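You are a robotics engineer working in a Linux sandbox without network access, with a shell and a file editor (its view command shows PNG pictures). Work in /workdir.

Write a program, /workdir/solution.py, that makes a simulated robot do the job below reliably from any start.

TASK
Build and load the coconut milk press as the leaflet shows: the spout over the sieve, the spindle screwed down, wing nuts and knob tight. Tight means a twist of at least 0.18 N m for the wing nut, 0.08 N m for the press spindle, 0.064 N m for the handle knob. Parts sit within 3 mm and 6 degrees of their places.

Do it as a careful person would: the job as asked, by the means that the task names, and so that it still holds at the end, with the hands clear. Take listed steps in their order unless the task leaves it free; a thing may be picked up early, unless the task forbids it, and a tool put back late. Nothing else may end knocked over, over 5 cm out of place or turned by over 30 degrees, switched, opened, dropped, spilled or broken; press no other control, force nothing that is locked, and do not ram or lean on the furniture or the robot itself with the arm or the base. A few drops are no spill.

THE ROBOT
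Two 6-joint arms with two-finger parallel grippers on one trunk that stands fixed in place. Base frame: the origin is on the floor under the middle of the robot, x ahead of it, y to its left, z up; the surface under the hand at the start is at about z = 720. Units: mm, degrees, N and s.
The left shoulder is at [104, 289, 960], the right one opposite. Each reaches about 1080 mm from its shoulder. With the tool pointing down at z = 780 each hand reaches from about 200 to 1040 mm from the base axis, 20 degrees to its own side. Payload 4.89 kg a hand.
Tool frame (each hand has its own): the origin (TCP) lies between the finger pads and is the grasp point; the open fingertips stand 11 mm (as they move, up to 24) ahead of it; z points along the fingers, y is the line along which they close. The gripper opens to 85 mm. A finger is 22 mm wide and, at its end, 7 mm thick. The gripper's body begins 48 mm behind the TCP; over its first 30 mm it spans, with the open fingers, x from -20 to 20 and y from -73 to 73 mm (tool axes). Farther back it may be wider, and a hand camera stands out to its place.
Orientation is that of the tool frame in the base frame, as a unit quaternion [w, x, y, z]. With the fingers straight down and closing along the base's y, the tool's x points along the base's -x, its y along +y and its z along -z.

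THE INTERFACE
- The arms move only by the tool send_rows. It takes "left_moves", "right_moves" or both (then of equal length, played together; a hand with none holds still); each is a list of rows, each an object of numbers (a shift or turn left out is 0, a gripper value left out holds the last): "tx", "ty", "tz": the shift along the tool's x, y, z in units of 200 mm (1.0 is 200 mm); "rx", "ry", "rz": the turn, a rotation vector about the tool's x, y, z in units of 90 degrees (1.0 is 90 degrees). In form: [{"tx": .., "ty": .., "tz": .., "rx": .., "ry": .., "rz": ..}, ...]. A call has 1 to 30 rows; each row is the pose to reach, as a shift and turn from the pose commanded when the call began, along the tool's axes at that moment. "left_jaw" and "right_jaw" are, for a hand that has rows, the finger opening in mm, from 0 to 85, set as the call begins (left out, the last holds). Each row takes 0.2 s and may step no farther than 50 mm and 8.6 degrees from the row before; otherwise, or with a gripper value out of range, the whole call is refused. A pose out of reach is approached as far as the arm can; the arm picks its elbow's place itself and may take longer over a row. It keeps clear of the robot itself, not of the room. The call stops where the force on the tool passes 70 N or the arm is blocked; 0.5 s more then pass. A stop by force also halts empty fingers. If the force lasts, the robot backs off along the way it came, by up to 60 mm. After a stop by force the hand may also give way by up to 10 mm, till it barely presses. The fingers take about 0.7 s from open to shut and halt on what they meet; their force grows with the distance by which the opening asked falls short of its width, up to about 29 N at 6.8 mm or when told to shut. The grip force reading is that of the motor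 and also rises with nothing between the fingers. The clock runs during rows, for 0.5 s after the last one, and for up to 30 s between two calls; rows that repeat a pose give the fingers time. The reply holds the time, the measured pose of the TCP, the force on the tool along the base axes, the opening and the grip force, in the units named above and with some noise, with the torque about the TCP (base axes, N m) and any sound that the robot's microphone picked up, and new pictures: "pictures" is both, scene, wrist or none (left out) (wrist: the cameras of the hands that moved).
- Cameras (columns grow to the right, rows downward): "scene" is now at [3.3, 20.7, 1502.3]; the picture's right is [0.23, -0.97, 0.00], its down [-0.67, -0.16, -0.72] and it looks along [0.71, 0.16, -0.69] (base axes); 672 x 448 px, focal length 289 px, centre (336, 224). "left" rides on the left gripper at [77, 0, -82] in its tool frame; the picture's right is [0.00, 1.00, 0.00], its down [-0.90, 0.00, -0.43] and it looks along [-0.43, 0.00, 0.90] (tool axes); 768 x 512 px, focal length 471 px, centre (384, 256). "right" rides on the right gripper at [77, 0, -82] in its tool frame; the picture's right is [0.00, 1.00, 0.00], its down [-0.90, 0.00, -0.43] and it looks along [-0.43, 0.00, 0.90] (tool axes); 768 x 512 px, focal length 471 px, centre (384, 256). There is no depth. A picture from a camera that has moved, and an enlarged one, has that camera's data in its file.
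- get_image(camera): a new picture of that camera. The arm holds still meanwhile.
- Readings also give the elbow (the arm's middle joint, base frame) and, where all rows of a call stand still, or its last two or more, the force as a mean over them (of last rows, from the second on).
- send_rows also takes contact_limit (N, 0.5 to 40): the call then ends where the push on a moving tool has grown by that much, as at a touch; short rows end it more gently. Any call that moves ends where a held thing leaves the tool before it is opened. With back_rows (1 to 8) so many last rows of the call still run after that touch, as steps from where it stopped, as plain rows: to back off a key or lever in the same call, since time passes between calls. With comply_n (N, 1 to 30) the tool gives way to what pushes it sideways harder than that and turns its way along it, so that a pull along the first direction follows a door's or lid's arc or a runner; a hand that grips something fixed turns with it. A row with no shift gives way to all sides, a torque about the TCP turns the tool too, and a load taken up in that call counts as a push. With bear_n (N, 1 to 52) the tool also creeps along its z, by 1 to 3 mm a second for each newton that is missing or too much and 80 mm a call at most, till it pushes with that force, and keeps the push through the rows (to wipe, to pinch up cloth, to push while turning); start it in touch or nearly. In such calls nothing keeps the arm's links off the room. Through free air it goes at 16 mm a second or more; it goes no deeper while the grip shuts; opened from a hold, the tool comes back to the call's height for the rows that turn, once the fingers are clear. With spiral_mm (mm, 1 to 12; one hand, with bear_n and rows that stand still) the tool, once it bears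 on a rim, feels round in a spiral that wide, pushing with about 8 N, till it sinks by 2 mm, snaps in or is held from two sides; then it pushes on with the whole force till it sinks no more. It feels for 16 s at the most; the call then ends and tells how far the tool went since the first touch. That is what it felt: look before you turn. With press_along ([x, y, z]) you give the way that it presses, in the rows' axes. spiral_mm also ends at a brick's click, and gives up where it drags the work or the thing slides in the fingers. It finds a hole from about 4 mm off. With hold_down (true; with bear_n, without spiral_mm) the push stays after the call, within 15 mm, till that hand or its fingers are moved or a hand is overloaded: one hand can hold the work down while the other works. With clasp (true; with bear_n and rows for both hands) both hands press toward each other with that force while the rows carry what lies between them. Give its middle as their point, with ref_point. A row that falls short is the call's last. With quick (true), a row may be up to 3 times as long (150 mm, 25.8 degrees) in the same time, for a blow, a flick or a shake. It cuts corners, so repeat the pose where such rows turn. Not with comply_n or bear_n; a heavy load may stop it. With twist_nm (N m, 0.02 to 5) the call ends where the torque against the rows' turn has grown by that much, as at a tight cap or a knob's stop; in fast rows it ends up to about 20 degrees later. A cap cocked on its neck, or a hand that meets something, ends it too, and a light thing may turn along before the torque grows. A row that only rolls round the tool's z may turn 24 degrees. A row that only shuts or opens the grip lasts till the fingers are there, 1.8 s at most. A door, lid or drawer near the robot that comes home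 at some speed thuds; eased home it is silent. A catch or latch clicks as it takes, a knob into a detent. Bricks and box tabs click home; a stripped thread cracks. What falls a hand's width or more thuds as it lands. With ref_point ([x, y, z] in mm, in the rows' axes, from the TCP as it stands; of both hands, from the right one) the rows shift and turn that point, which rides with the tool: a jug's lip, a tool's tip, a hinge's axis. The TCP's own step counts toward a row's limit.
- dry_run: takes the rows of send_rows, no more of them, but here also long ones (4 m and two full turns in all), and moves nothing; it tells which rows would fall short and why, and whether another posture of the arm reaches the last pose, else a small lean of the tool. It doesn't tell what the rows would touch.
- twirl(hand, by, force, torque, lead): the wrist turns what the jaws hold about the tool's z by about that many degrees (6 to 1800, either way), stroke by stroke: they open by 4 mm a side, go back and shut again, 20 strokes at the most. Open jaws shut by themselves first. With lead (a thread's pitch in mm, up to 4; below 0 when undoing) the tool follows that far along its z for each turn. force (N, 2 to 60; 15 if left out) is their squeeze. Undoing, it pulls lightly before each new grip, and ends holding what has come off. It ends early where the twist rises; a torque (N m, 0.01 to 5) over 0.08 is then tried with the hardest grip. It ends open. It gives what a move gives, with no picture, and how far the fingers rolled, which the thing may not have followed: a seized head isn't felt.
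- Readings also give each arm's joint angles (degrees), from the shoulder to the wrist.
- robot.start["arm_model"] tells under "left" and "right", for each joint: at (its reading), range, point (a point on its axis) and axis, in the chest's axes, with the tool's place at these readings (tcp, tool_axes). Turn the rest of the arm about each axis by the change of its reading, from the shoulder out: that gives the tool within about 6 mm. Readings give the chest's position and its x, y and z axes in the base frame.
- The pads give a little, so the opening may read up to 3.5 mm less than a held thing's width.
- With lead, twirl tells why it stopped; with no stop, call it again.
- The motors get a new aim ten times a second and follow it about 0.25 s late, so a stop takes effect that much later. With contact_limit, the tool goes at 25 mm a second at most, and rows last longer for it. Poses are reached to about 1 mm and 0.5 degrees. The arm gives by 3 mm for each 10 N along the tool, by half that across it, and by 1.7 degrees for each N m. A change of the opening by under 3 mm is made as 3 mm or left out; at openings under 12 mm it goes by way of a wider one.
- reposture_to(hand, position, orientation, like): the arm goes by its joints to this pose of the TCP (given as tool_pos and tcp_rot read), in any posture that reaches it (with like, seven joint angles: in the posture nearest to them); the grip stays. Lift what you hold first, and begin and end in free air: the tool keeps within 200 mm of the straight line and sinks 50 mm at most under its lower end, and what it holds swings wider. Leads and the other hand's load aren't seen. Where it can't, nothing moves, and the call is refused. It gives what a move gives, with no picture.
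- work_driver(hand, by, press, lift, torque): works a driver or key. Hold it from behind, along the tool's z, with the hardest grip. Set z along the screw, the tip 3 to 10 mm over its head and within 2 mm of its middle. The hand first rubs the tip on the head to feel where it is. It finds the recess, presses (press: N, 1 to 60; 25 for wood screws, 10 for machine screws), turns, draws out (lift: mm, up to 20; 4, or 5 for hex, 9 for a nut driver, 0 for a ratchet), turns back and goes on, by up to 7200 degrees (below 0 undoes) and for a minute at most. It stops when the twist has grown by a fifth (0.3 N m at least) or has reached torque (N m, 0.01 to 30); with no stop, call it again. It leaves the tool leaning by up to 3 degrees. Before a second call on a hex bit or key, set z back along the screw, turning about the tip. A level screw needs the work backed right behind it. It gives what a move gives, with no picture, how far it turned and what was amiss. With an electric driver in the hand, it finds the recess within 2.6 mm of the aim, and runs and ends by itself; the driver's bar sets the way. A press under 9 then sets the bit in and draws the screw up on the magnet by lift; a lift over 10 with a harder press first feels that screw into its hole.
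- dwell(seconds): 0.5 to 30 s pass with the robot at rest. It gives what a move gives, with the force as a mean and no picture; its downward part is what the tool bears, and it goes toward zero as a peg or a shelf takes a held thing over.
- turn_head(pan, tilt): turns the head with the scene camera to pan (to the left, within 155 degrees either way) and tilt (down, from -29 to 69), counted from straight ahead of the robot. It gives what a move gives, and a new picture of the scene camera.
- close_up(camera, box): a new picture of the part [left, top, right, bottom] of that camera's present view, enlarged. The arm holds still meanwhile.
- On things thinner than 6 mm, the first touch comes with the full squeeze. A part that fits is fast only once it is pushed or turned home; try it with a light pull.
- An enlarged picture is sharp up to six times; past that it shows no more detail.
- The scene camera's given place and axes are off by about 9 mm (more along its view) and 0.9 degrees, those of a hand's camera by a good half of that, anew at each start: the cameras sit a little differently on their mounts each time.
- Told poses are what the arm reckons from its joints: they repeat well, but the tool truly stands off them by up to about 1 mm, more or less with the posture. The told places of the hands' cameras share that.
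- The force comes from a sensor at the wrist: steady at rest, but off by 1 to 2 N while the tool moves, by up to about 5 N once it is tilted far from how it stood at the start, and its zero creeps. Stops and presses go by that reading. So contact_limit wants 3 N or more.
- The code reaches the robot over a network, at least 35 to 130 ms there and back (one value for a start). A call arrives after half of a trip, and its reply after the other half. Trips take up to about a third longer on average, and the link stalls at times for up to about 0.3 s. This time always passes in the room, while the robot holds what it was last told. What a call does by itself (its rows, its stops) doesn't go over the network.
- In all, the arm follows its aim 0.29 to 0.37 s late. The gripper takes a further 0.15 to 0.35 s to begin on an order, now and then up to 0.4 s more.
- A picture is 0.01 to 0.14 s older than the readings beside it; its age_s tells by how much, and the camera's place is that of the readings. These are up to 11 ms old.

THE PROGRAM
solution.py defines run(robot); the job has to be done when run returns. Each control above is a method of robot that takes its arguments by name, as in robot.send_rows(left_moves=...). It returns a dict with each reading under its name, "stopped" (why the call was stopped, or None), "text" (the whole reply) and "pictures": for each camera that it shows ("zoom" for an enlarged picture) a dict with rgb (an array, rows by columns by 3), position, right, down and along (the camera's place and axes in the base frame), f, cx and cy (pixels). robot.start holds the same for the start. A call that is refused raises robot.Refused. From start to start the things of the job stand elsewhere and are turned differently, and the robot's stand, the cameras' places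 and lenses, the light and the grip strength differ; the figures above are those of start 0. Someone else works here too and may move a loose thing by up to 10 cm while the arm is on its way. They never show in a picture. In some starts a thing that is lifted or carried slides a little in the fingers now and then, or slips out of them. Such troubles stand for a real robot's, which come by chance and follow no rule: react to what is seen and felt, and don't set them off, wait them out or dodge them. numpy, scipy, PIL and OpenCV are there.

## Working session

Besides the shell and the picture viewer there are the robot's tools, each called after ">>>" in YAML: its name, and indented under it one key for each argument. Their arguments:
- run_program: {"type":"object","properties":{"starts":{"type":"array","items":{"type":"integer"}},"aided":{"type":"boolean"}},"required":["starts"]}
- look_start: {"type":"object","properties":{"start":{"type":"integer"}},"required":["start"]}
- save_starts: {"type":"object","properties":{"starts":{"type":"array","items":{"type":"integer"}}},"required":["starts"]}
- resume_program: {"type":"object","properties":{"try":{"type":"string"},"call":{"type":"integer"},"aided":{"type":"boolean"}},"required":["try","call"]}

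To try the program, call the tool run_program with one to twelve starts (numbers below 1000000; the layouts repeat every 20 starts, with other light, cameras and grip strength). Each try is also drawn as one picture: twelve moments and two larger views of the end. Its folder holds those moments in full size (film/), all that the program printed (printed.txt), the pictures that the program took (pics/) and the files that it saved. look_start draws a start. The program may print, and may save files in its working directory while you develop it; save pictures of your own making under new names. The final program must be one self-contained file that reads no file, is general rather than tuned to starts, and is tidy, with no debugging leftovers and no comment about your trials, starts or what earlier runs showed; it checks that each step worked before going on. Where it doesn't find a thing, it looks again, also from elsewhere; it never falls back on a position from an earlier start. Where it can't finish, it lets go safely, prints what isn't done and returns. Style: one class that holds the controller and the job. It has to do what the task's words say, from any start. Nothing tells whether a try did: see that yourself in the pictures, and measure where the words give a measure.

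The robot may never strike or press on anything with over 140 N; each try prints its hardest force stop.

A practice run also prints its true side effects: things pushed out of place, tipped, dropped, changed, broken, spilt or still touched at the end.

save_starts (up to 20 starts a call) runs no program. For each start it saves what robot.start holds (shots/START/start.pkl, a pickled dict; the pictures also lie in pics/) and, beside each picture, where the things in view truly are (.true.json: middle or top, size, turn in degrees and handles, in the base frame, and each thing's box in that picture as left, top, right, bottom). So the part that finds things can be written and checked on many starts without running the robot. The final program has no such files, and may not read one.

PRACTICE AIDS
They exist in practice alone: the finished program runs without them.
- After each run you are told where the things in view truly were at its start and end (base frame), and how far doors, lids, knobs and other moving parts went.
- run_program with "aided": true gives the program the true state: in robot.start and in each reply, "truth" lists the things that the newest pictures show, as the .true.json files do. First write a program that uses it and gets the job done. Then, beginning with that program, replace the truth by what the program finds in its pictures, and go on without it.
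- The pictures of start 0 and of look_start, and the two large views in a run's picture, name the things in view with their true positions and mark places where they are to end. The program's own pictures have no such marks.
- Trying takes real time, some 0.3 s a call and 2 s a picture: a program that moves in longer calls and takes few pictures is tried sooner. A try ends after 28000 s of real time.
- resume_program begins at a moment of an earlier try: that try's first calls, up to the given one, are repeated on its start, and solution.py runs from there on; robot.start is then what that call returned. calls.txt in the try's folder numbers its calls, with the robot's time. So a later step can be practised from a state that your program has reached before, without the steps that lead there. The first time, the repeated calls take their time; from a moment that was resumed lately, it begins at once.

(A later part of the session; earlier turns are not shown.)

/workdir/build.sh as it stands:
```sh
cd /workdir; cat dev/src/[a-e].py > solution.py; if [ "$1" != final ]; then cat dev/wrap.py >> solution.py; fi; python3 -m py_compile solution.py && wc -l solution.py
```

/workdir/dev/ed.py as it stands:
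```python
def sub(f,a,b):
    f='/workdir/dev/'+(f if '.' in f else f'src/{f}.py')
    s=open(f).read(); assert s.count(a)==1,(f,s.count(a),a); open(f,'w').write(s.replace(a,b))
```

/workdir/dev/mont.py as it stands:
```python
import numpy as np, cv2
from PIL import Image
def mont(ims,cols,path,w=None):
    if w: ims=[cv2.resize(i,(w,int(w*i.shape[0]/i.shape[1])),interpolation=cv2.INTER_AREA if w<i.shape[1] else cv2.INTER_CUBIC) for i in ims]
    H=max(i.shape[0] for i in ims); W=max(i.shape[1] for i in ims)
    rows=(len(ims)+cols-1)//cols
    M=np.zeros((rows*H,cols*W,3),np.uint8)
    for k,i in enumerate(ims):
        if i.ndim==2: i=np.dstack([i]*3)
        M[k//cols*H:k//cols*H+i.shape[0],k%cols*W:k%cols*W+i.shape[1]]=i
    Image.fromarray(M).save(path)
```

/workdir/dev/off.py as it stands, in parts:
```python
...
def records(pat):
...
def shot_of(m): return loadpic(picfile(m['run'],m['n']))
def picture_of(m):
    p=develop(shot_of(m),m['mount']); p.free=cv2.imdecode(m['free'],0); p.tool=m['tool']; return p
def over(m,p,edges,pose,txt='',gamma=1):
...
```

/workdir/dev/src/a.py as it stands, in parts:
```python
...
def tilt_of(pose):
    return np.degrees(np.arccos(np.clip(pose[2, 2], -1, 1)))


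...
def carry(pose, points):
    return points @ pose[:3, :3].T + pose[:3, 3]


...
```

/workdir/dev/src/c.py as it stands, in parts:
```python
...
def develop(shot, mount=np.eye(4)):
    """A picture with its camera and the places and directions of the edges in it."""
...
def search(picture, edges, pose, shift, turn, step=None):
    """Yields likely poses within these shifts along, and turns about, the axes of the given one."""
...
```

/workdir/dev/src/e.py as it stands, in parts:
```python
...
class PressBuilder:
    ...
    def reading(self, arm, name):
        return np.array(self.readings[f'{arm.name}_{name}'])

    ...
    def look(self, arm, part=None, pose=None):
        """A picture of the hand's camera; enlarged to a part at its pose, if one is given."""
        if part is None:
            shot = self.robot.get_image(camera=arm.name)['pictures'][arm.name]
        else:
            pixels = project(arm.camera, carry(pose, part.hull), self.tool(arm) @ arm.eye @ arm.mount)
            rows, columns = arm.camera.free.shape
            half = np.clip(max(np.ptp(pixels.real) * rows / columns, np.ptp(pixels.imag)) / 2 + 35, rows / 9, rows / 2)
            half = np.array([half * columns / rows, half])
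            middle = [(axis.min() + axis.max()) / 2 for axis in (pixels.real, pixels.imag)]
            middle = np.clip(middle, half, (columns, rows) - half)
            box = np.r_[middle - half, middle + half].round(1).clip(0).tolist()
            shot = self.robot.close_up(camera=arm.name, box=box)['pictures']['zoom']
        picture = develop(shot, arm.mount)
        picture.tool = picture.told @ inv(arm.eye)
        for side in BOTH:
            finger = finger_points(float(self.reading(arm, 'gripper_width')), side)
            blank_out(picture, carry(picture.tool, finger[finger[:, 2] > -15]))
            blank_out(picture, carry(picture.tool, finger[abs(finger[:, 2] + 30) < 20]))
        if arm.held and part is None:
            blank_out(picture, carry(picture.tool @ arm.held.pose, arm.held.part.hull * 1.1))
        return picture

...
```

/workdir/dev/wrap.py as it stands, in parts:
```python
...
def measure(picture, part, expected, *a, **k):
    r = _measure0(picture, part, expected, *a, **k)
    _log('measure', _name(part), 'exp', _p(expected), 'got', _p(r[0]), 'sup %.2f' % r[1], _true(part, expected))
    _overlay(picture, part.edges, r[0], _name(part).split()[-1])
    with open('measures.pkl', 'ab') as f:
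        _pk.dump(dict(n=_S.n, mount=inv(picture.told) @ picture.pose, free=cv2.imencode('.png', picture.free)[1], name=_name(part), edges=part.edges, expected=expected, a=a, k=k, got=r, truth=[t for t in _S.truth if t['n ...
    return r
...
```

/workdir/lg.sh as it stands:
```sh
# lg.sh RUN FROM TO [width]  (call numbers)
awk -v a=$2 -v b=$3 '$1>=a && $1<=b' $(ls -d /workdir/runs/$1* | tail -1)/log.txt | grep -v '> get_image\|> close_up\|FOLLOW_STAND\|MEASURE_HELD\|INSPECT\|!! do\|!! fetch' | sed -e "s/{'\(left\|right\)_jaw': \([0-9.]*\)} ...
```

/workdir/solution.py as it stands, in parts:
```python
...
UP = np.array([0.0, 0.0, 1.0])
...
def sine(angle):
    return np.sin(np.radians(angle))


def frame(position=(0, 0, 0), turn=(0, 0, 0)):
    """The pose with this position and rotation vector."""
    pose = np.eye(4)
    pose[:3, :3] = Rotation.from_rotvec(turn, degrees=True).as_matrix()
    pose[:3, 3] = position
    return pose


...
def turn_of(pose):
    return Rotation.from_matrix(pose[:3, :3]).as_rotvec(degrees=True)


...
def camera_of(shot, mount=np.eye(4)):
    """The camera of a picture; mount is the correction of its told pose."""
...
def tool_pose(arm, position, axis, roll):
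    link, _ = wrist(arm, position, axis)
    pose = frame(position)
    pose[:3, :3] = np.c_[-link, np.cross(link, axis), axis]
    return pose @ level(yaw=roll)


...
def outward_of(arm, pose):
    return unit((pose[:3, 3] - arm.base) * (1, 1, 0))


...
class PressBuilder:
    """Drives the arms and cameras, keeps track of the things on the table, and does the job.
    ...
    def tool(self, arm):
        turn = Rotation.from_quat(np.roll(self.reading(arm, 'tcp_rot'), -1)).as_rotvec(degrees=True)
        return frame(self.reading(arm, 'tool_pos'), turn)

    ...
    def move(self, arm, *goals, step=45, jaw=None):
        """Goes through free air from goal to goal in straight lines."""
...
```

View /workdir/v/a.png

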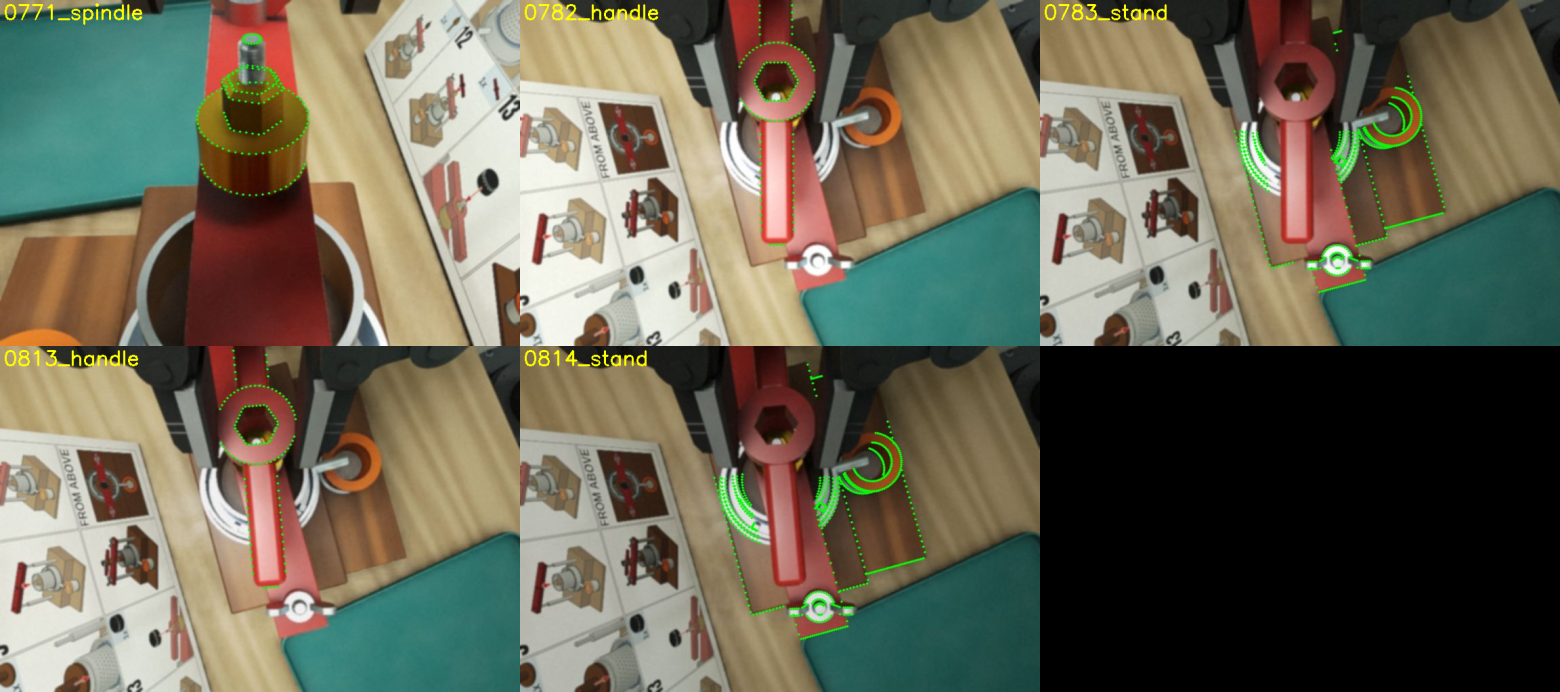

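```bash
cd /workdir/dev; head -5 ../runs/031_start72/calls.txt; cat ../runs/031_start72/pics/000_right.json; echo; cat > t_tool.py <<'E'
exec(open('/workdir/dev/off.py').read())
import re
for pat in sys.argv[1].split(','):
  last=None
  for m in records(pat):
    if m['run']!=last:
        last=m['run']; L=[l for l in open(last+'/log.txt') if re.search(r'> [lr] \d',l)]
    l=[l for l in L if int(l.split()[0])<m['n']][-1]
    pos=np.array([float(x) for x in re.search(r'\[([-\d. ]+)\]',l).group(1).split()])
    d=m['tool'][:3,3]-pos
    print(m['id'],m['name'][-7:],m['kind'],l.split()[3],d.round(1),'tool',(d@m['tool'][:3,:3]).round(1),'lean %.0f'%(180-tilt_of(m['tool'])),re.search(r'j7=\S+',l).group(0))
E
python3 t_tool.py 031_start72 | sed -n '1,12p;40,60p'
```

```text
1 2.4 s send_rows
2 5.0 s send_rows
3 6.1 s turn_head
4 10.7 s send_rows
5 10.8 s get_image
{"position": [631.4, -287.7, 1094.2], "right": [0.0024, 1.0, -0.0004], "down": [0.9017, -0.002, 0.4324], "along": [0.4324, -0.0014, -0.9017], "f": 471.1, "cx": 384.0, "cy": 256.0, "age_s": 0.043}
031/72:34  beaker hover l [0.1 0.3 0.1] tool [-0.1  0.3 -0.1] lean 0 j7=7
031/72:42  beaker held l [-0.1 -0.3  0. ] tool [-0.1 -0.3 -0. ] lean 0 j7=-2
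031/72:52  beaker stand l [-0.1 -0.4  0.1] tool [ 0.  -0.4 -0.1] lean 1 j7=-2
031/72:56 k sieve hover l [-0.  -0.1  0.1] tool [ 0.  -0.1 -0.1] lean 0 j7=6
031/72:63 k sieve held l [-0.2 -0.1 -0.3] tool [ 0.1 -0.2  0.3] lean 1 j7=-2
031/72:71 k sieve stand l [-0.1 -0.5  0.3] tool [-0.1 -0.5 -0.3] lean 1 j7=-2
031/72:75 rip pan hover l [-1.2 -0.8  0.4] tool [-0.4 -1.4 -0.3] lean 12 j7=-75
031/72:81 rip pan held l [-1.1 -0.9  0.3] tool [-0.6 -1.3 -0.2] lean 12 j7=-57
031/72:89 rip pan stand l [-1.1 -0.7  0.3] tool [-0.5 -1.3 -0.2] lean 12 j7=-57
031/72:93 er dish hover l [-0.1  1.4  0. ] tool [-1.1  0.8 -0.4] lean 18 j7=58
031/72:99 er dish held l [-1.6  1.5 -0.3] tool [-2.1  0.3 -0.4] lean 18 j7=145
031/72:107 er dish stand l [-1.4  1.6 -0.4] tool [-2.2  0.1 -0.3] lean 18 j7=145
031/72:317 ing nut stand r [0.7 1.7 0.2] tool [ 1.7 -0.4  0.7] lean 30 j7=150
031/72:321 ing nut stand l [-0.1 -0.3  0.7] tool [-0.2 -0.4 -0.6] lean 18 j7=0
031/72:424 ing nut stand l [-0.5 -0.9 -0.1] tool [-0.3 -1.   0. ] lean 9 j7=-36
031/72:429 ing nut hover r [ 0.   0.  -0.3] tool [-0.   0.   0.3] lean 0 j7=-29
031/72:435 ing nut held r [ 0.2  0.  -0.1] tool [-0.2 -0.1  0.1] lean 1 j7=-26
031/72:441 ing nut hover r [-0.1  0.  -0.2] tool [0.1 0.1 0.1] lean 6 j7=-26
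031/72:443 ing nut hover r [-0.2 -0.1 -0.4] tool [ 0.2 -0.1  0.3] lean 6 j7=-24
031/72:449 ing nut held r [0.1 0.  0.2] tool [-0.1  0.  -0.2] lean 6 j7=6
031/72:457 ing nut stand r [-0.   0.1 -0.3] tool [0.1 0.1 0.3] lean 6 j7=7
031/72:560 ing nut stand r [ 1.5  0.7 -0. ] tool [ 0.6 -1.6  0.1] lean 3 j7=-122
031/72:564 spindle hover r [0.1 0.5 0.4] tool [-0.   0.5 -0.4] lean 18 j7=2
031/72:570 spindle held r [1.  2.1 0.1] tool [ 2.2 -0.5  0.6] lean 18 j7=144
031/72:600 spindle held r [1.1 1.9 0.4] tool [ 2.2 -0.4  0.2] lean 17 j7=148
031/72:626 spindle stand r [0.9 1.8 0.1] tool [ 1.9 -0.5  0.5] lean 17 j7=148
031/72:771 spindle stand r [ 1.5 -0.8 -0.4] tool [ 0.7 -1.6  0.2] lean 26 j7=-67
031/72:775  handle hover r [ 0.7 -0.  -0. ] tool [-0.3 -0.6 -0.1] lean 24 j7=-57
031/72:782  handle held r [0.6 1.6 0.1] tool [1.6 0.  0.6] lean 24 j7=128
031/72:813  handle held r [0.6 1.8 0.3] tool [ 1.8 -0.1  0.5] lean 24 j7=128
031/72:843  handle held r [ 1.  -0.  -0.3] tool [-0.6 -0.8  0. ] lean 24 j7=-52
031/72:852  handle hover r [1.2 0.3 0.1] tool [-0.7 -0.9 -0.4] lean 24 j7=-57
031/72:858  handle held r [ 0.8  1.4 -0.1] tool [1.4 0.2 0.8] lean 24 j7=128
```

```bash
cd /workdir; cat dev/src/[a-e].py > solution.py; cat >> solution.py <<'E'

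def run(robot):
    B=PressBuilder(robot); arm=B.arms['right']
    np.set_printoptions(precision=2,suppress=True)
    B.move(B.arms['left'],B.arms['left'].home)
    print('start', robot.start['right_tcp_rot'], robot.start['right_tool_pos'], arm.eye[:3,3])
    for pos,lean in (((700,-200,1050),0),((900,0,1000),24)):
        for roll in (0,-150,-75,75,150):
            axis=outward_of(arm,frame(pos))*sine(lean)-UP*sine(90-lean)
            B.move(arm,tool_pose(arm,np.array(pos,float),axis,roll))
            t0=B.tool(arm)
            r=robot.close_up(camera='right',box=[300,200,330,220])
            cam=camera_of(r['pictures']['zoom'])
            has='right_tool_pos' in r
            if has: B.readings=r
            t1=B.tool(arm)
            d=inv(t1)@cam.told@inv(arm.eye); e=inv(t1)@cam.told
            print(lean,roll,has,'settle',(t1-t0)[:3,3],'d',d[:3,3],turn_of(d),'cam in tool',e[:3,3],'cam shift base',t1[:3,:3]@(e[:3,3]-arm.eye[:3,3]),'rot base',t1[:3,:3]@turn_of(d))
E
```

```text
(no output)
```

>>> run_program:
  starts: [72,66]
  aided: true

```text
start 72: the program ran to its end; ended at 41 s after 21 calls; force stops 0; side effects: none; picture: runs/032_start72/film.png
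truly, at the start (base frame, mm): press stand middle [860.0, 3.0, 817.0], turned -97.0 degrees; catch beaker middle [698.0, 200.0, 742.0], turned -88.0 degrees; milk sieve middle [788.0, 204.0, 734.0], turned -88.0 degrees; drip pan middle [845.0, 351.0, 737.0], turned -88.0 degrees; strainer dish middle [877.0, 223.0, 733.0], turned -88.0 degrees; press cylinder middle [698.0, 365.0, 757.0], turned -88.0 degrees; coconut bundle middle [740.0, 282.0, 742.0], turned -88.0 degrees; wooden plunger middle [715.0, -211.0, 744.0], turned -95.0 degrees; cross beam middle [903.0, -301.0, 732.0], turned -95.0 degrees; turning handle middle [823.0, -352.0, 729.0], turned 60.0 degrees; wing nut middle [667.0, -294.0, 734.0], turned -143.0 degrees; wing nut middle [711.0, -411.0, 734.0], turned 17.0 degrees; press spindle middle [800.0, -208.0, 765.0], turned -95.0 degrees; handle knob middle [789.0, -253.0, 733.0], turned 160.0 degrees; teal spindle tray middle [799.0, -293.0, 733.0], turned -95.0 degrees; teal press tray middle [789.0, 289.0, 726.0], turned -88.0 degrees
truly, at the end (base frame, mm): press stand middle [860.0, 3.0, 817.0], turned -97.0 degrees; catch beaker middle [698.0, 200.0, 742.0], turned -88.0 degrees; milk sieve middle [788.0, 204.0, 734.0], turned -88.0 degrees; drip pan middle [845.0, 351.0, 737.0], turned -88.0 degrees; strainer dish middle [877.0, 223.0, 733.0], turned -88.0 degrees; press cylinder middle [698.0, 365.0, 757.0], turned -88.0 degrees; coconut bundle middle [740.0, 282.0, 742.0], turned -88.0 degrees; wooden plunger middle [715.0, -211.0, 744.0], turned -95.0 degrees; cross beam middle [903.0, -301.0, 732.0], turned -95.0 degrees; press spindle middle [800.0, -208.0, 765.0], turned -95.0 degrees; press leaflet middle [1125.0, 92.0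, 853.0], turned -96.0 degrees; teal spindle tray middle [799.0, -293.0, 733.0], turned -95.0 degrees; teal press tray middle [789.0, 289.0, 726.0], turned -88.0 degrees
start [0.001, 0.0, 1.0, 0.0] [707.5, -288.4, 1013.5] [ 75.94   0.7  -80.85]
0 0 False settle [0. 0. 0.] d [-0.    0.12  0.19] [-0.05  0.02 -0.07] cam in tool [ 75.91   0.66 -80.7 ] cam shift base [ 0.04 -0.03 -0.16] rot base [0.04 0.03 0.07]
0 -150 False settle [0. 0. 0.] d [ 1.43 -2.    0.27] [-0.01  0.04 -0.  ] cam in tool [ 77.32  -1.32 -80.63] cam shift base [ 2.04  1.35 -0.23] rot base [-0.02 -0.03  0.  ]
0 -75 False settle [0. 0. 0.] d [-0.01 -1.49  0.17] [ 0.04 -0.05 -0.04] cam in tool [ 76.    -0.78 -80.62] cam shift base [ 1.46 -0.25 -0.24] rot base [ 0.04 -0.05  0.04]
0 75 False settle [0. 0. 0.] d [1.2  0.49 0.22] [ 0.02  0.04 -0.07] cam in tool [ 77.08   1.13 -80.69] cam shift base [-0.03  1.22 -0.16] rot base [0.03 0.04 0.07]
0 150 False settle [0. 0. 0.] d [ 2.1  -0.67  0.28] [-0.05  0.02 -0.02] cam in tool [ 78.    -0.07 -80.6 ] cam shift base [ 1.17  1.87 -0.26] rot base [-0.03 -0.05  0.02]
24 0 False settle [0. 0. 0.] d [ 0.41 -0.12  0.69] [ 0.   -0.05  0.01] cam in tool [ 76.42   0.6  -80.1 ] cam shift base [-0.11 -0.1  -0.88] rot base [ 0.02 -0.04 -0.01]
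24 -150 False settle [0. 0. 0.] d [ 1.34 -1.25  0.41] [-0.08  0.11 -0.07] cam in tool [ 77.13  -0.75 -80.58] cam shift base [1.42 1.16 0.5 ] rot base [-0.11 -0.1   0.02]
24 -75 False settle [0. 0. 0.] d [ 0.34 -1.2   0.6 ] [ 0.05  0.03 -0.01] cam in tool [ 76.24  -0.44 -80.3 ] cam shift base [ 1.28 -0.16 -0.13] rot base [-0.03 -0.06 -0.01]
24 75 False settle [0. 0. 0.] d [1.33 0.27 0.52] [-0.03 -0.09  0.  ] cam in tool [ 77.4    0.94 -80.21] cam shift base [-0.37  1.47 -0.56] rot base [-0.05 -0.07 -0.04]
24 150 False settle [0. 0. 0.] d [ 1.86 -0.73  0.5 ] [-0.05  0.04 -0.06] cam in tool [ 77.74  -0.19 -80.41] cam shift base [0.59 1.97 0.15] rot base [-0.02 -0.08  0.04]

start 66: the program ran to its end; ended at 40 s after 21 calls; force stops 0; side effects: none; picture: runs/032_start66/film.png
truly, at the start (base frame, mm): press stand middle [748.0, -22.0, 817.0], turned -176.0 degrees; catch beaker middle [618.0, 232.0, 742.0], turned -101.0 degrees; milk sieve middle [706.0, 215.0, 734.0], turned -101.0 degrees; drip pan middle [796.0, 344.0, 737.0], turned -101.0 degrees; strainer dish middle [797.0, 212.0, 733.0], turned -101.0 degrees; press cylinder middle [657.0, 393.0, 757.0], turned -101.0 degrees; coconut bundle middle [677.0, 302.0, 742.0], turned -101.0 degrees; wooden plunger middle [614.0, -218.0, 744.0], turned -89.0 degrees; cross beam middle [810.0, -291.0, 732.0], turned -89.0 degrees; turning handle middle [724.0, -390.0, 729.0], turned 168.0 degrees; wing nut middle [576.0, -450.0, 730.0], turned 35.0 degrees; wing nut middle [669.0, -293.0, 734.0], turned -89.0 degrees; press spindle middle [699.0, -207.0, 765.0], turned -89.0 degrees; handle knob middle [628.0, -384.0, 733.0], turned -93.0 degrees; teal spindle tray middle [705.0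, -292.0, 733.0], turned -89.0 degrees; teal press tray middle [727.0, 297.0, 726.0], turned -101.0 degrees
truly, at the end (base frame, mm): press stand middle [748.0, -22.0, 817.0], turned -176.0 degrees; catch beaker middle [618.0, 232.0, 742.0], turned -101.0 degrees; milk sieve middle [706.0, 215.0, 734.0], turned -101.0 degrees; drip pan middle [796.0, 344.0, 737.0], turned -101.0 degrees; strainer dish middle [797.0, 212.0, 733.0], turned -101.0 degrees; press cylinder middle [657.0, 393.0, 757.0], turned -101.0 degrees; coconut bundle middle [677.0, 302.0, 742.0], turned -101.0 degrees; wooden plunger middle [614.0, -218.0, 744.0], turned -89.0 degrees; cross beam middle [810.0, -291.0, 732.0], turned -89.0 degrees; press spindle middle [699.0, -207.0, 765.0], turned -89.0 degrees; press leaflet middle [1058.0, 23.0, 853.0], turned -79.0 degrees; teal press tray middle [727.0, 297.0, 726.0], turned -101.0 degrees; teal spindle tray middle [705.0, -292.0, 733.0], turned -89.0 degrees
start [0.0, 0.0, 1.0, 0.0] [680.0, -240.5, 985.4] [ 77.8  -0.1 -81.1]
0 0 False settle [0. 0. 0.] d [-0.14 -0.07  0.22] [-0.    0.05  0.07] cam in tool [ 77.58  -0.08 -80.95] cam shift base [ 0.21  0.05 -0.14] rot base [-0.01  0.05 -0.07]
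0 -150 False settle [0. 0. 0.] d [-1.88  0.63  0.07] [-0.02 -0.07  0.07] cam in tool [ 76.01   0.6  -80.94] cam shift base [-1.92  0.02 -0.15] rot base [ 0.01  0.07 -0.07]
0 -75 False settle [0. 0. 0.] d [-0.53  1.08 -0.01] [ 0.02 -0.06 -0.07] cam in tool [ 77.35   0.92 -81.04] cam shift base [-0.95  0.58 -0.06] rot base [ 0.05 -0.03  0.07]
0 75 False settle [0. 0. 0.] d [-0.53 -1.02  0.22] [ 0.08 -0.07  0.14] cam in tool [ 77.37  -0.82 -80.78] cam shift base [-0.49 -0.68 -0.31] rot base [-0.09  0.04 -0.14]
0 150 False settle [0. 0. 0.] d [-2.03 -0.22  0.03] [ 0.05 -0.05 -0.07] cam in tool [ 75.85  -0.34 -81.  ] cam shift base [-1.7  -0.99 -0.1 ] rot base [0.01 0.07 0.07]
24 0 False settle [0. 0. 0.] d [ 0.27 -0.03 -0.16] [-0.04  0.04  0.07] cam in tool [ 78.01  -0.09 -81.32] cam shift base [-0.27 -0.09  0.12] rot base [ 0.05  0.06 -0.04]
24 -150 False settle [0. 0. 0.] d [-1.85  0.69 -0.3 ] [ 0.01 -0.04  0.07] cam in tool [ 76.01   0.7  -81.35] cam shift base [-1.86 -0.39 -0.55] rot base [ 0.04  0.05 -0.05]
24 -75 False settle [0. 0. 0.] d [-0.38  1.21 -0.26] [-0.1  -0.06  0.02] cam in tool [ 77.51   1.   -81.28] cam shift base [-1.11  0.23 -0.19] rot base [0.05 0.1  0.02]
24 75 False settle [0. 0. 0.] d [-0.81 -0.9  -0.06] [-0.03  0.02  0.01] cam in tool [ 76.96  -1.02 -81.19] cam shift base [-0.28 -1.19 -0.26] rot base [ 0.03 -0.01  0.  ]
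24 150 False settle [0. 0. 0.] d [-1.91 -0.46 -0.1 ] [ 0.05  0.03 -0.04] cam in tool [ 75.85  -0.55 -81.24] cam shift base [-1.54 -1.1  -0.68] rot base [0.03 0.01 0.06]
```

```bash
cd /workdir/dev; python3 - <<'E'
from ed import sub
sub('e','''        picture = develop(shot, arm.mount)
        picture.tool = picture.told @ inv(arm.eye)
''','''        tool = camera_of(shot).told @ inv(arm.eye)
        tool[:3, 3] = self.reading(arm, 'tool_pos')
        picture = develop({**shot, 'position': carry(tool, arm.eye[:3, 3])}, arm.mount)
        picture.tool = tool
''')
sub('e','''        """A picture of the hand's camera; enlarged to a part at its pose, if one is given."""''',
'''        """A picture of the hand's camera; enlarged to a part at its pose, if one is given. The camera's
        place is taken from the tool's reading, so that what is seen and what is reached agree."""''')
s=open('wrap.py').read()
s=s.replace("mount=inv(picture.told) @ picture.pose,","mount=inv(picture.told) @ picture.pose, told=picture.told,")
open('wrap.py','w').write(s)
s=open('off.py').read()
s=s.replace("p=develop(shot_of(m),m['mount']);","sh=shot_of(m); sh['position']=m['told'][:3,3] if 'told' in m else sh['position']; p=develop(sh,m['mount']);")
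open('off.py','w').write(s)
E
cd ..; bash lg.sh 031_start66 130 156 170; echo;  bash lg.sh 031_start72 112 212 170 | grep -v "cl4" 
```

```text
 130 215.0 > l 1 jaw52.0 [678.6 300.1 759.9] j7=-1 w=55.2 F[-0.1 0.4 1.4] T[-0.04 -0.02 0.01] 
 131 216.9 > l 6 cl9 [678.8 301.1 787.1] j7=-1 w=55.2 F[-0.2 0.1 -0.8] T[-0.03 -0.03 0.01] 
 131 216.9 PUT_IN left coconut bundle
 132 220.6 > l 14 [750.7 -64.4 915.6] j7=-0 w=55.2 F[-0.3 0.1 0.4] T[-0.02 -0.02 0.00] 
 133 220.6 measure coconut bundle exp (751.5 -63.9 880.2 y-26.3 t0.5) got (750.8 -65.0 880.2 y-26.3 t0.5) sup 0.71 TRUE (750.0 -63.0 879.0 y-127.0)
 133 220.6 held [-0.2 -1.0 35.7] [0.0 -179.9 -0.4]
 134 220.6 stand True (751.1 -63.8 720.5 y-176.1) sup 0.70 TRUE (750.8 -61.9 720.0 y-176.0)
 135 222.2 > l 2 [752.0 -62.0 897.0] j7=0 w=55.2 F[-0.4 0.0 -0.1] T[-0.01 -0.03 0.02] 
 136 223.5 > l 3 cl4 [752.0 -63.3 891.6] j7=-0 w=55.2 F[-0.9 -0.2 -0.3] T[0.03 -0.14 0.01] 
 137 227.4 > l 16 cl4 [752.1 -62.4 875.5] j7=-0 w=55.2 F[-0.4 0.3 -0.1] T[-0.07 -0.06 0.00] 
 138 228.7 > l 1 jaw65.6 [752.1 -62.4 875.5] j7=-0 w=65.6 F[-0.6 0.2 0.3] T[-0.04 -0.09 0.00] 
 139 231.7 > l 12 cl9 [751.7 -62.6 930.1] j7=-0 w=65.6 F[-0.3 0.3 -0.2] T[-0.05 -0.04 -0.02] 
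 139 231.7 CHECK left coconut bundle
 140 231.7 stand True (751.2 -63.9 720.2 y-176.1) sup 0.71 TRUE (750.8 -61.9 720.0 y-176.0)
 141 231.7 measure coconut bundle exp (751.9 -63.7 787.2 y-26.1) got (753.1 -61.0 787.2 y-26.1) sup 0.71 TRUE (752.0 -59.0 787.0 y-125.0)
 142 234.9 > l 10 jaw85.0 [768.6 -46.7 914.1] j7=68 w=85.1 F[-0.3 0.1 0.4] T[-0.06 -0.04 0.00] 
 143 234.9 stand True (751.5 -63.5 720.5 y-175.9) sup 0.73 TRUE (750.8 -61.9 720.0 y-176.0)
 144 234.9 measure coconut bundle exp (752.2 -63.2 787.5 y-25.9) got (753.0 -60.5 787.5 y-25.9) sup 0.63 TRUE (752.0 -59.0 787.0 y-125.0)
 145 239.7 > l 18 jaw85.0 [750.2 -86.6 914.2] j7=-69 w=85.1 F[0.0 0.2 0.5] T[-0.04 0.01 0.01] 
 146 239.7 stand True (750.7 -63.9 720.4 y-176.0) sup 0.77 TRUE (750.8 -61.9 720.0 y-176.0)
 147 239.7 measure coconut bundle exp (751.4 -63.7 787.4 y-26.0) got (752.8 -61.2 787.4 y-26.0) sup 0.65 TRUE (752.0 -59.0 787.0 y-125.0)
 147 239.7 NUDGE left coconut bundle
 148 243.5 > l 9 jaw0.0 [752.8 -61.3 928.5] j7=-4 w=0.0 F[0.5 0.1 0.4] T[-0.03 0.07 -0.01] 
 149 250.2 > l 30 cl4 [752.9 -61.3 848.2] j7=-5 w=0.0 F[-0.1 0.8 1.3] T[-0.14 -0.03 0.00] STOP row 30 touch
 150 252.3 > l 7 [751.6 -63.9 848.1] j7=-4 w=0.0 F[0.6 1.9 3.1] T[-0.13 -0.04 0.01] 
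 151 256.4 > l 17 cl9 [751.3 -64.3 928.3] j7=-4 w=0.0 F[0.2 0.5 -0.2] T[-0.09 0.04 -0.01] 
 151 256.4 !! check it does not sit right
 151 256.4 CLEAR_HANDS
 152 258.8 > l 9 cl9 [751.3 -64.2 968.4] j7=-4 w=0.0 F[-0.4 0.4 0.4] T[-0.09 -0.06 0.00] 
 152 258.8 DO coconut bundle
 152 258.8 CHECK left coconut bundle
 153 260.1 > l 3 jaw85.0 [773.3 -73.5 913.5] j7=0 w=85.1 F[-0.5 -0.3 0.2] T[0.02 -0.07 0.01] 
 154 260.1 stand True (750.9 -64.2 720.7 y-176.0) sup 0.69 TRUE (750.8 -61.9 720.0 y-176.0)
 155 260.1 measure coconut bundle exp (751.6 -64.0 787.7 y-26.0) got (751.4 -63.7 787.7 y-26.0) sup 0.54 TRUE (751.0 -62.0 787.0 y-126.0)
 155 260.1 DO plunger
 155 260.1 FETCH plunger
 155 260.1 SURVEY right
 155 260.1 PARK left
 156 264.8 > l 17 jaw85.0 [560.5 560.0 1079.7] j7=-31 w=85.1 F[0.1 0.0 0.1] T[-0.02 0.01 -0.01] 

 112 200.3 > l 2 [696.1 365.4 814.3] j7=-6 w=82.3 F[-0.5 1.3 0.4] T[-0.20 -0.12 0.08] 
 114 205.0 > l 1 jaw65.0 [696.8 366.5 787.0] j7=-6 w=72.5 F[-0.3 1.7 2.1] T[-0.19 -0.12 0.09] 
 115 207.0 > l 6 cl9 [697.0 366.7 814.4] j7=-6 w=72.5 F[-0.8 0.8 -1.6] T[-0.13 -0.12 0.03] 
 115 207.0 PUT_IN left press cylinder
 116 212.6 > l 24 [900.0 -2.4 891.6] j7=129 w=72.5 F[-1.2 0.0 0.5] T[0.07 -0.14 0.07] 
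 117 212.6 measure press cylinder exp (898.8 -0.5 828.2 y112.9) got (898.3 -1.0 828.2 y112.9) sup 0.79 TRUE (899.0 -1.0 828.0 y25.0)
 117 212.6 held [-19.7 0.2 59.6] [-0.3 161.8 0.2]
 118 212.6 stand True (899.9 -1.4 719.9 y-97.1) sup 0.76 TRUE (899.7 -1.9 720.0 y-97.0)
 119 214.5 > l 2 [900.0 -1.5 873.7] j7=129 w=72.5 F[-0.5 0.0 0.4] T[0.06 -0.06 0.06] 
 145 257.0 > l 5 cl9 [901.0 -2.3 884.4] j7=129 w=72.5 F[-0.9 0.4 0.0] T[-0.01 -0.13 0.04] 
 146 258.2 > l 2 [900.1 -2.2 891.1] j7=129 w=72.5 F[-0.6 0.4 0.0] T[0.00 -0.09 0.04] 
 147 258.2 measure press cylinder exp (898.7 -0.8 828.3 y112.8 t0.2) got (896.5 3.5 828.5 y112.8 t5.6) sup 0.86 TRUE (898.0 0.0 824.0 y25.0) tilt 6
 147 258.2 held [-24.2 0.6 57.9] [-0.2 156.1 -0.3]
 148 258.2 stand True (899.8 -1.3 720.4 y-97.0) sup 0.67 TRUE (899.7 -1.9 720.0 y-97.0)
 149 260.0 > l 2 [899.2 0.5 874.6] j7=129 w=72.5 F[-0.9 0.5 1.1] T[0.06 -0.09 0.05] 
 152 267.8 > l 1 jaw82.0 [900.2 -0.4 850.6] j7=130 w=82.3 F[-0.7 0.4 2.3] T[0.07 -0.06 0.04] 
 153 270.9 > l 12 cl9 [900.0 -0.1 907.1] j7=130 w=82.3 F[-1.4 0.4 1.1] T[0.03 -0.16 0.04] 
 153 270.9 CHECK left press cylinder
 154 270.9 stand True (899.8 -1.4 720.1 y-97.0) sup 0.64 TRUE (899.7 -1.9 720.0 y-97.0)
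 155 270.9 measure press cylinder exp (899.7 -2.0 787.1 y113.0) got (899.0 0.1 787.1 y113.0) sup 0.84 TRUE (899.0 0.0 787.0 y26.0)
 156 274.1 > l 9 jaw85.0 [894.3 28.4 941.9] j7=69 w=85.3 F[-1.1 -1.1 0.8] T[0.16 -0.11 0.08] 
 157 274.1 stand True (900.3 -0.8 719.9 y-96.8) sup 0.63 TRUE (899.7 -1.9 720.0 y-97.0)
 158 274.1 measure press cylinder exp (900.3 -1.4 786.9 y113.2) got (899.4 0.6 787.4 y113.2 t0.2) sup 0.88 TRUE (899.0 0.0 787.0 y26.0)
 159 279.2 > l 18 jaw85.0 [880.3 -16.5 943.8] j7=-68 w=85.3 F[-0.7 -0.6 0.8] T[0.11 -0.06 0.06] 
 160 279.2 stand True (900.6 -1.4 720.0 y-97.0) sup 0.58 TRUE (899.7 -1.9 720.0 y-97.0)
 161 279.2 measure press cylinder exp (900.5 -2.0 787.0 y113.0) got (899.7 -0.1 787.0 y113.0) sup 0.77 TRUE (899.0 0.0 787.0 y26.0)
 161 279.2 !! check it does not sit right
 161 279.2 CLEAR_HANDS
 162 282.4 > l 9 cl9 [880.4 -16.4 984.1] j7=-68 w=85.3 F[-0.4 -0.3 0.8] T[0.07 -0.03 0.04] 
 162 282.4 DO press cylinder
 162 282.4 FETCH press cylinder
 162 282.4 PICK_UP press cylinder
 163 288.5 > l 26 jaw82.0 [899.4 0.0 906.5] j7=129 w=82.3 F[-0.2 0.6 2.0] T[-0.01 -0.02 0.00] 
 164 288.5 measure press cylinder exp (899.7 -0.1 787.0 y113.0) got (899.2 0.2 787.0 y113.0) sup 0.76 TRUE (899.0 0.0 787.0 y26.0)
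 165 290.0 > l 2 [899.3 -0.4 876.7] j7=129 w=82.3 F[-0.2 0.5 1.8] T[-0.01 -0.01 0.02] 
 167 294.8 > l 1 jaw65.0 [899.2 -0.7 850.4] j7=129 w=72.5 F[-0.7 0.1 2.1] T[0.07 -0.08 0.05] 
 168 296.8 > l 6 cl9 [899.6 -1.1 877.6] j7=129 w=72.5 F[-0.5 0.3 0.1] T[0.00 -0.07 0.03] 
 168 296.8 PUT_IN left press cylinder
 169 298.4 > l 4 [900.4 -2.3 892.5] j7=129 w=72.5 F[-0.6 0.6 -0.2] T[-0.06 -0.08 0.03] 
 170 298.4 measure press cylinder exp (899.3 -0.0 829.6 y113.0 t0.1) got (899.3 -2.1 829.6 y113.0 t0.1) sup 0.82 TRUE (900.0 -3.0 829.0 y26.0)
 170 298.4 held [-18.5 0.4 60.3] [0.0 161.9 0.0]
 171 298.4 stand True (899.9 -1.3 720.6 y-97.0) sup 0.69 TRUE (899.7 -1.9 720.0 y-97.0)
 172 300.1 > l 2 [899.7 -0.5 874.4] j7=129 w=72.5 F[-1.3 0.2 0.6] T[0.02 -0.16 0.06] 
 175 307.8 > l 1 jaw82.0 [899.6 -0.8 848.0] j7=129 w=82.3 F[-0.7 0.1 1.9] T[0.07 -0.08 0.05] 
 176 310.9 > l 12 cl9 [899.5 -1.1 905.9] j7=129 w=82.3 F[-1.0 0.5 0.7] T[-0.04 -0.13 0.02] 
 176 310.9 CHECK left press cylinder
 177 310.9 stand True (899.8 -1.3 720.1 y-97.0) sup 0.62 TRUE (899.7 -1.9 720.0 y-97.0)
 178 310.9 measure press cylinder exp (899.7 -1.8 787.1 y113.0) got (898.5 -0.4 787.1 y113.0) sup 0.81 TRUE (899.0 -1.0 787.0 y25.0)
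 178 310.9 DO coconut bundle
 178 310.9 FETCH coconut bundle
 178 310.9 SURVEY left
 179 315.3 > l 15 jaw85.0 [746.7 290.7 1030.6] j7=0 w=85.3 F[0.1 -0.5 -0.2] T[0.06 0.00 0.03] 
 180 315.3 loose bundle (739.3 283.4 724.0 y-0.0) tray (789.2 291.9 720.0 y-87.7)
 180 315.3 PICK_UP coconut bundle
 181 318.9 > l 6 jaw65.6 [740.8 283.4 816.8] j7=0 w=66.4 F[-1.0 1.4 0.0] T[-0.22 -0.17 0.07] 
 182 318.9 measure coconut bundle exp (739.3 283.4 724.0 y-0.0) got (738.9 283.1 724.0 y-0.0) sup 0.75 TRUE (740.0 282.0 724.0 y-88.0)
 183 320.4 > l 2 [739.0 283.4 788.5] j7=0 w=66.4 F[-0.5 0.9 -0.6] T[-0.14 -0.07 0.07] 
 187 326.8 > l 1 jaw52.0 [740.1 283.4 762.1] j7=0 w=55.6 F[-0.7 1.6 -0.1] T[-0.22 -0.11 0.07] 
 188 328.8 > l 6 cl9 [740.0 283.5 789.7] j7=0 w=55.6 F[-0.4 1.3 -1.6] T[-0.19 -0.03 0.06] 
 188 328.8 PUT_IN left coconut bundle
 189 334.2 > l 23 [898.5 0.1 916.0] j7=129 w=55.6 F[-0.6 0.0 1.0] T[0.08 -0.06 0.04] 
 190 334.2 measure coconut bundle exp (898.1 1.1 877.7 y113.1 t0.3) got (897.6 0.6 877.7 y113.1 t0.3) sup 0.69 TRUE (898.0 0.0 877.0 y26.0) tilt 1
 190 334.2 held [-10.4 0.3 36.6] [0.2 162.3 -0.0]
 191 334.2 stand True (899.8 -1.1 720.0 y-97.1) sup 0.67 TRUE (899.7 -1.9 720.0 y-97.0)
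 192 336.0 > l 2 [899.7 1.0 898.4] j7=129 w=55.6 F[-0.9 0.0 0.9] T[0.05 -0.11 0.07] 
 195 342.3 > l 1 jaw65.6 [899.0 0.2 876.7] j7=129 w=65.5 F[-1.0 -0.4 1.9] T[0.12 -0.11 0.07] 
 196 345.5 > l 12 cl9 [898.8 0.3 931.7] j7=129 w=65.5 F[-0.2 0.0 0.4] T[0.01 -0.04 0.04] 
 196 345.5 CHECK left coconut bundle
 197 345.5 stand True (900.1 -1.2 720.0 y-97.0) sup 0.69 TRUE (899.7 -1.9 720.0 y-97.0)
 198 345.5 measure coconut bundle exp (899.4 -0.7 787.0 y113.0) got (897.1 0.2 787.0 y113.0) sup 0.55 TRUE (897.0 -1.0 787.0 y26.0)
 199 348.7 > l 9 jaw85.0 [898.3 27.4 912.4] j7=69 w=85.3 F[-0.8 -1.0 1.2] T[0.16 -0.09 0.06] 
 200 348.7 stand True (900.1 -1.0 720.1 y-96.8) sup 0.62 TRUE (899.7 -1.9 720.0 y-97.0)
 201 348.7 measure coconut bundle exp (899.5 -0.6 787.1 y113.2) got (897.2 0.6 787.1 y113.2) sup 0.64 TRUE (897.0 -1.0 787.0 y26.0)
 202 354.5 > l 22 jaw85.0 [878.5 -15.0 914.6] j7=-68 w=85.3 F[-0.8 -1.0 1.4] T[0.16 -0.06 0.07] 
 203 354.5 stand True (900.1 -1.4 720.1 y-97.0) sup 0.59 TRUE (899.7 -1.9 720.0 y-97.0)
 204 354.5 measure coconut bundle exp (899.5 -1.0 787.1 y113.0) got (897.2 -0.4 787.1 y113.0) sup 0.64 TRUE (897.0 -1.0 787.0 y26.0)
 204 354.5 NUDGE left coconut bundle
 205 358.1 > l 10 jaw0.0 [893.4 0.1 929.2] j7=3 w=0.0 F[-0.8 -1.2 0.3] T[0.16 -0.11 0.05] 
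 207 367.1 > l 7 [896.0 0.7 849.8] j7=3 w=0.0 F[-2.5 -0.6 3.4] T[0.10 -0.06 0.06] 
 208 371.3 > l 17 cl9 [896.6 0.5 929.6] j7=3 w=0.0 F[-1.2 -0.7 -0.1] T[0.10 -0.17 0.06] 
 208 371.3 !! check it does not sit right
 208 371.3 CLEAR_HANDS
 209 374.1 > l 9 cl9 [896.9 0.2 969.2] j7=3 w=0.0 F[-0.8 -0.6 0.4] T[0.07 -0.09 0.03] 
 209 374.1 DO coconut bundle
 209 374.1 CHECK left coconut bundle
 210 375.6 > l 3 jaw85.0 [901.1 2.8 920.7] j7=0 w=85.3 F[-0.8 -0.7 0.9] T[0.11 -0.07 0.06] 
 211 375.6 stand True (900.1 -1.2 720.4 y-96.9) sup 0.57 TRUE (899.7 -1.9 720.0 y-97.0)
 212 375.6 measure coconut bundle exp (899.5 -0.7 787.4 y113.1) got (900.0 -0.4 787.4 y113.1) sup 0.72 TRUE (900.0 -1.0 787.0 y26.0)
 212 375.6 DO plunger
 212 375.6 FETCH plunger
 212 375.6 SURVEY right
 212 375.6 PARK left
```

```bash
cd /workdir; bash build.sh
```

```text
1417 solution.py
```

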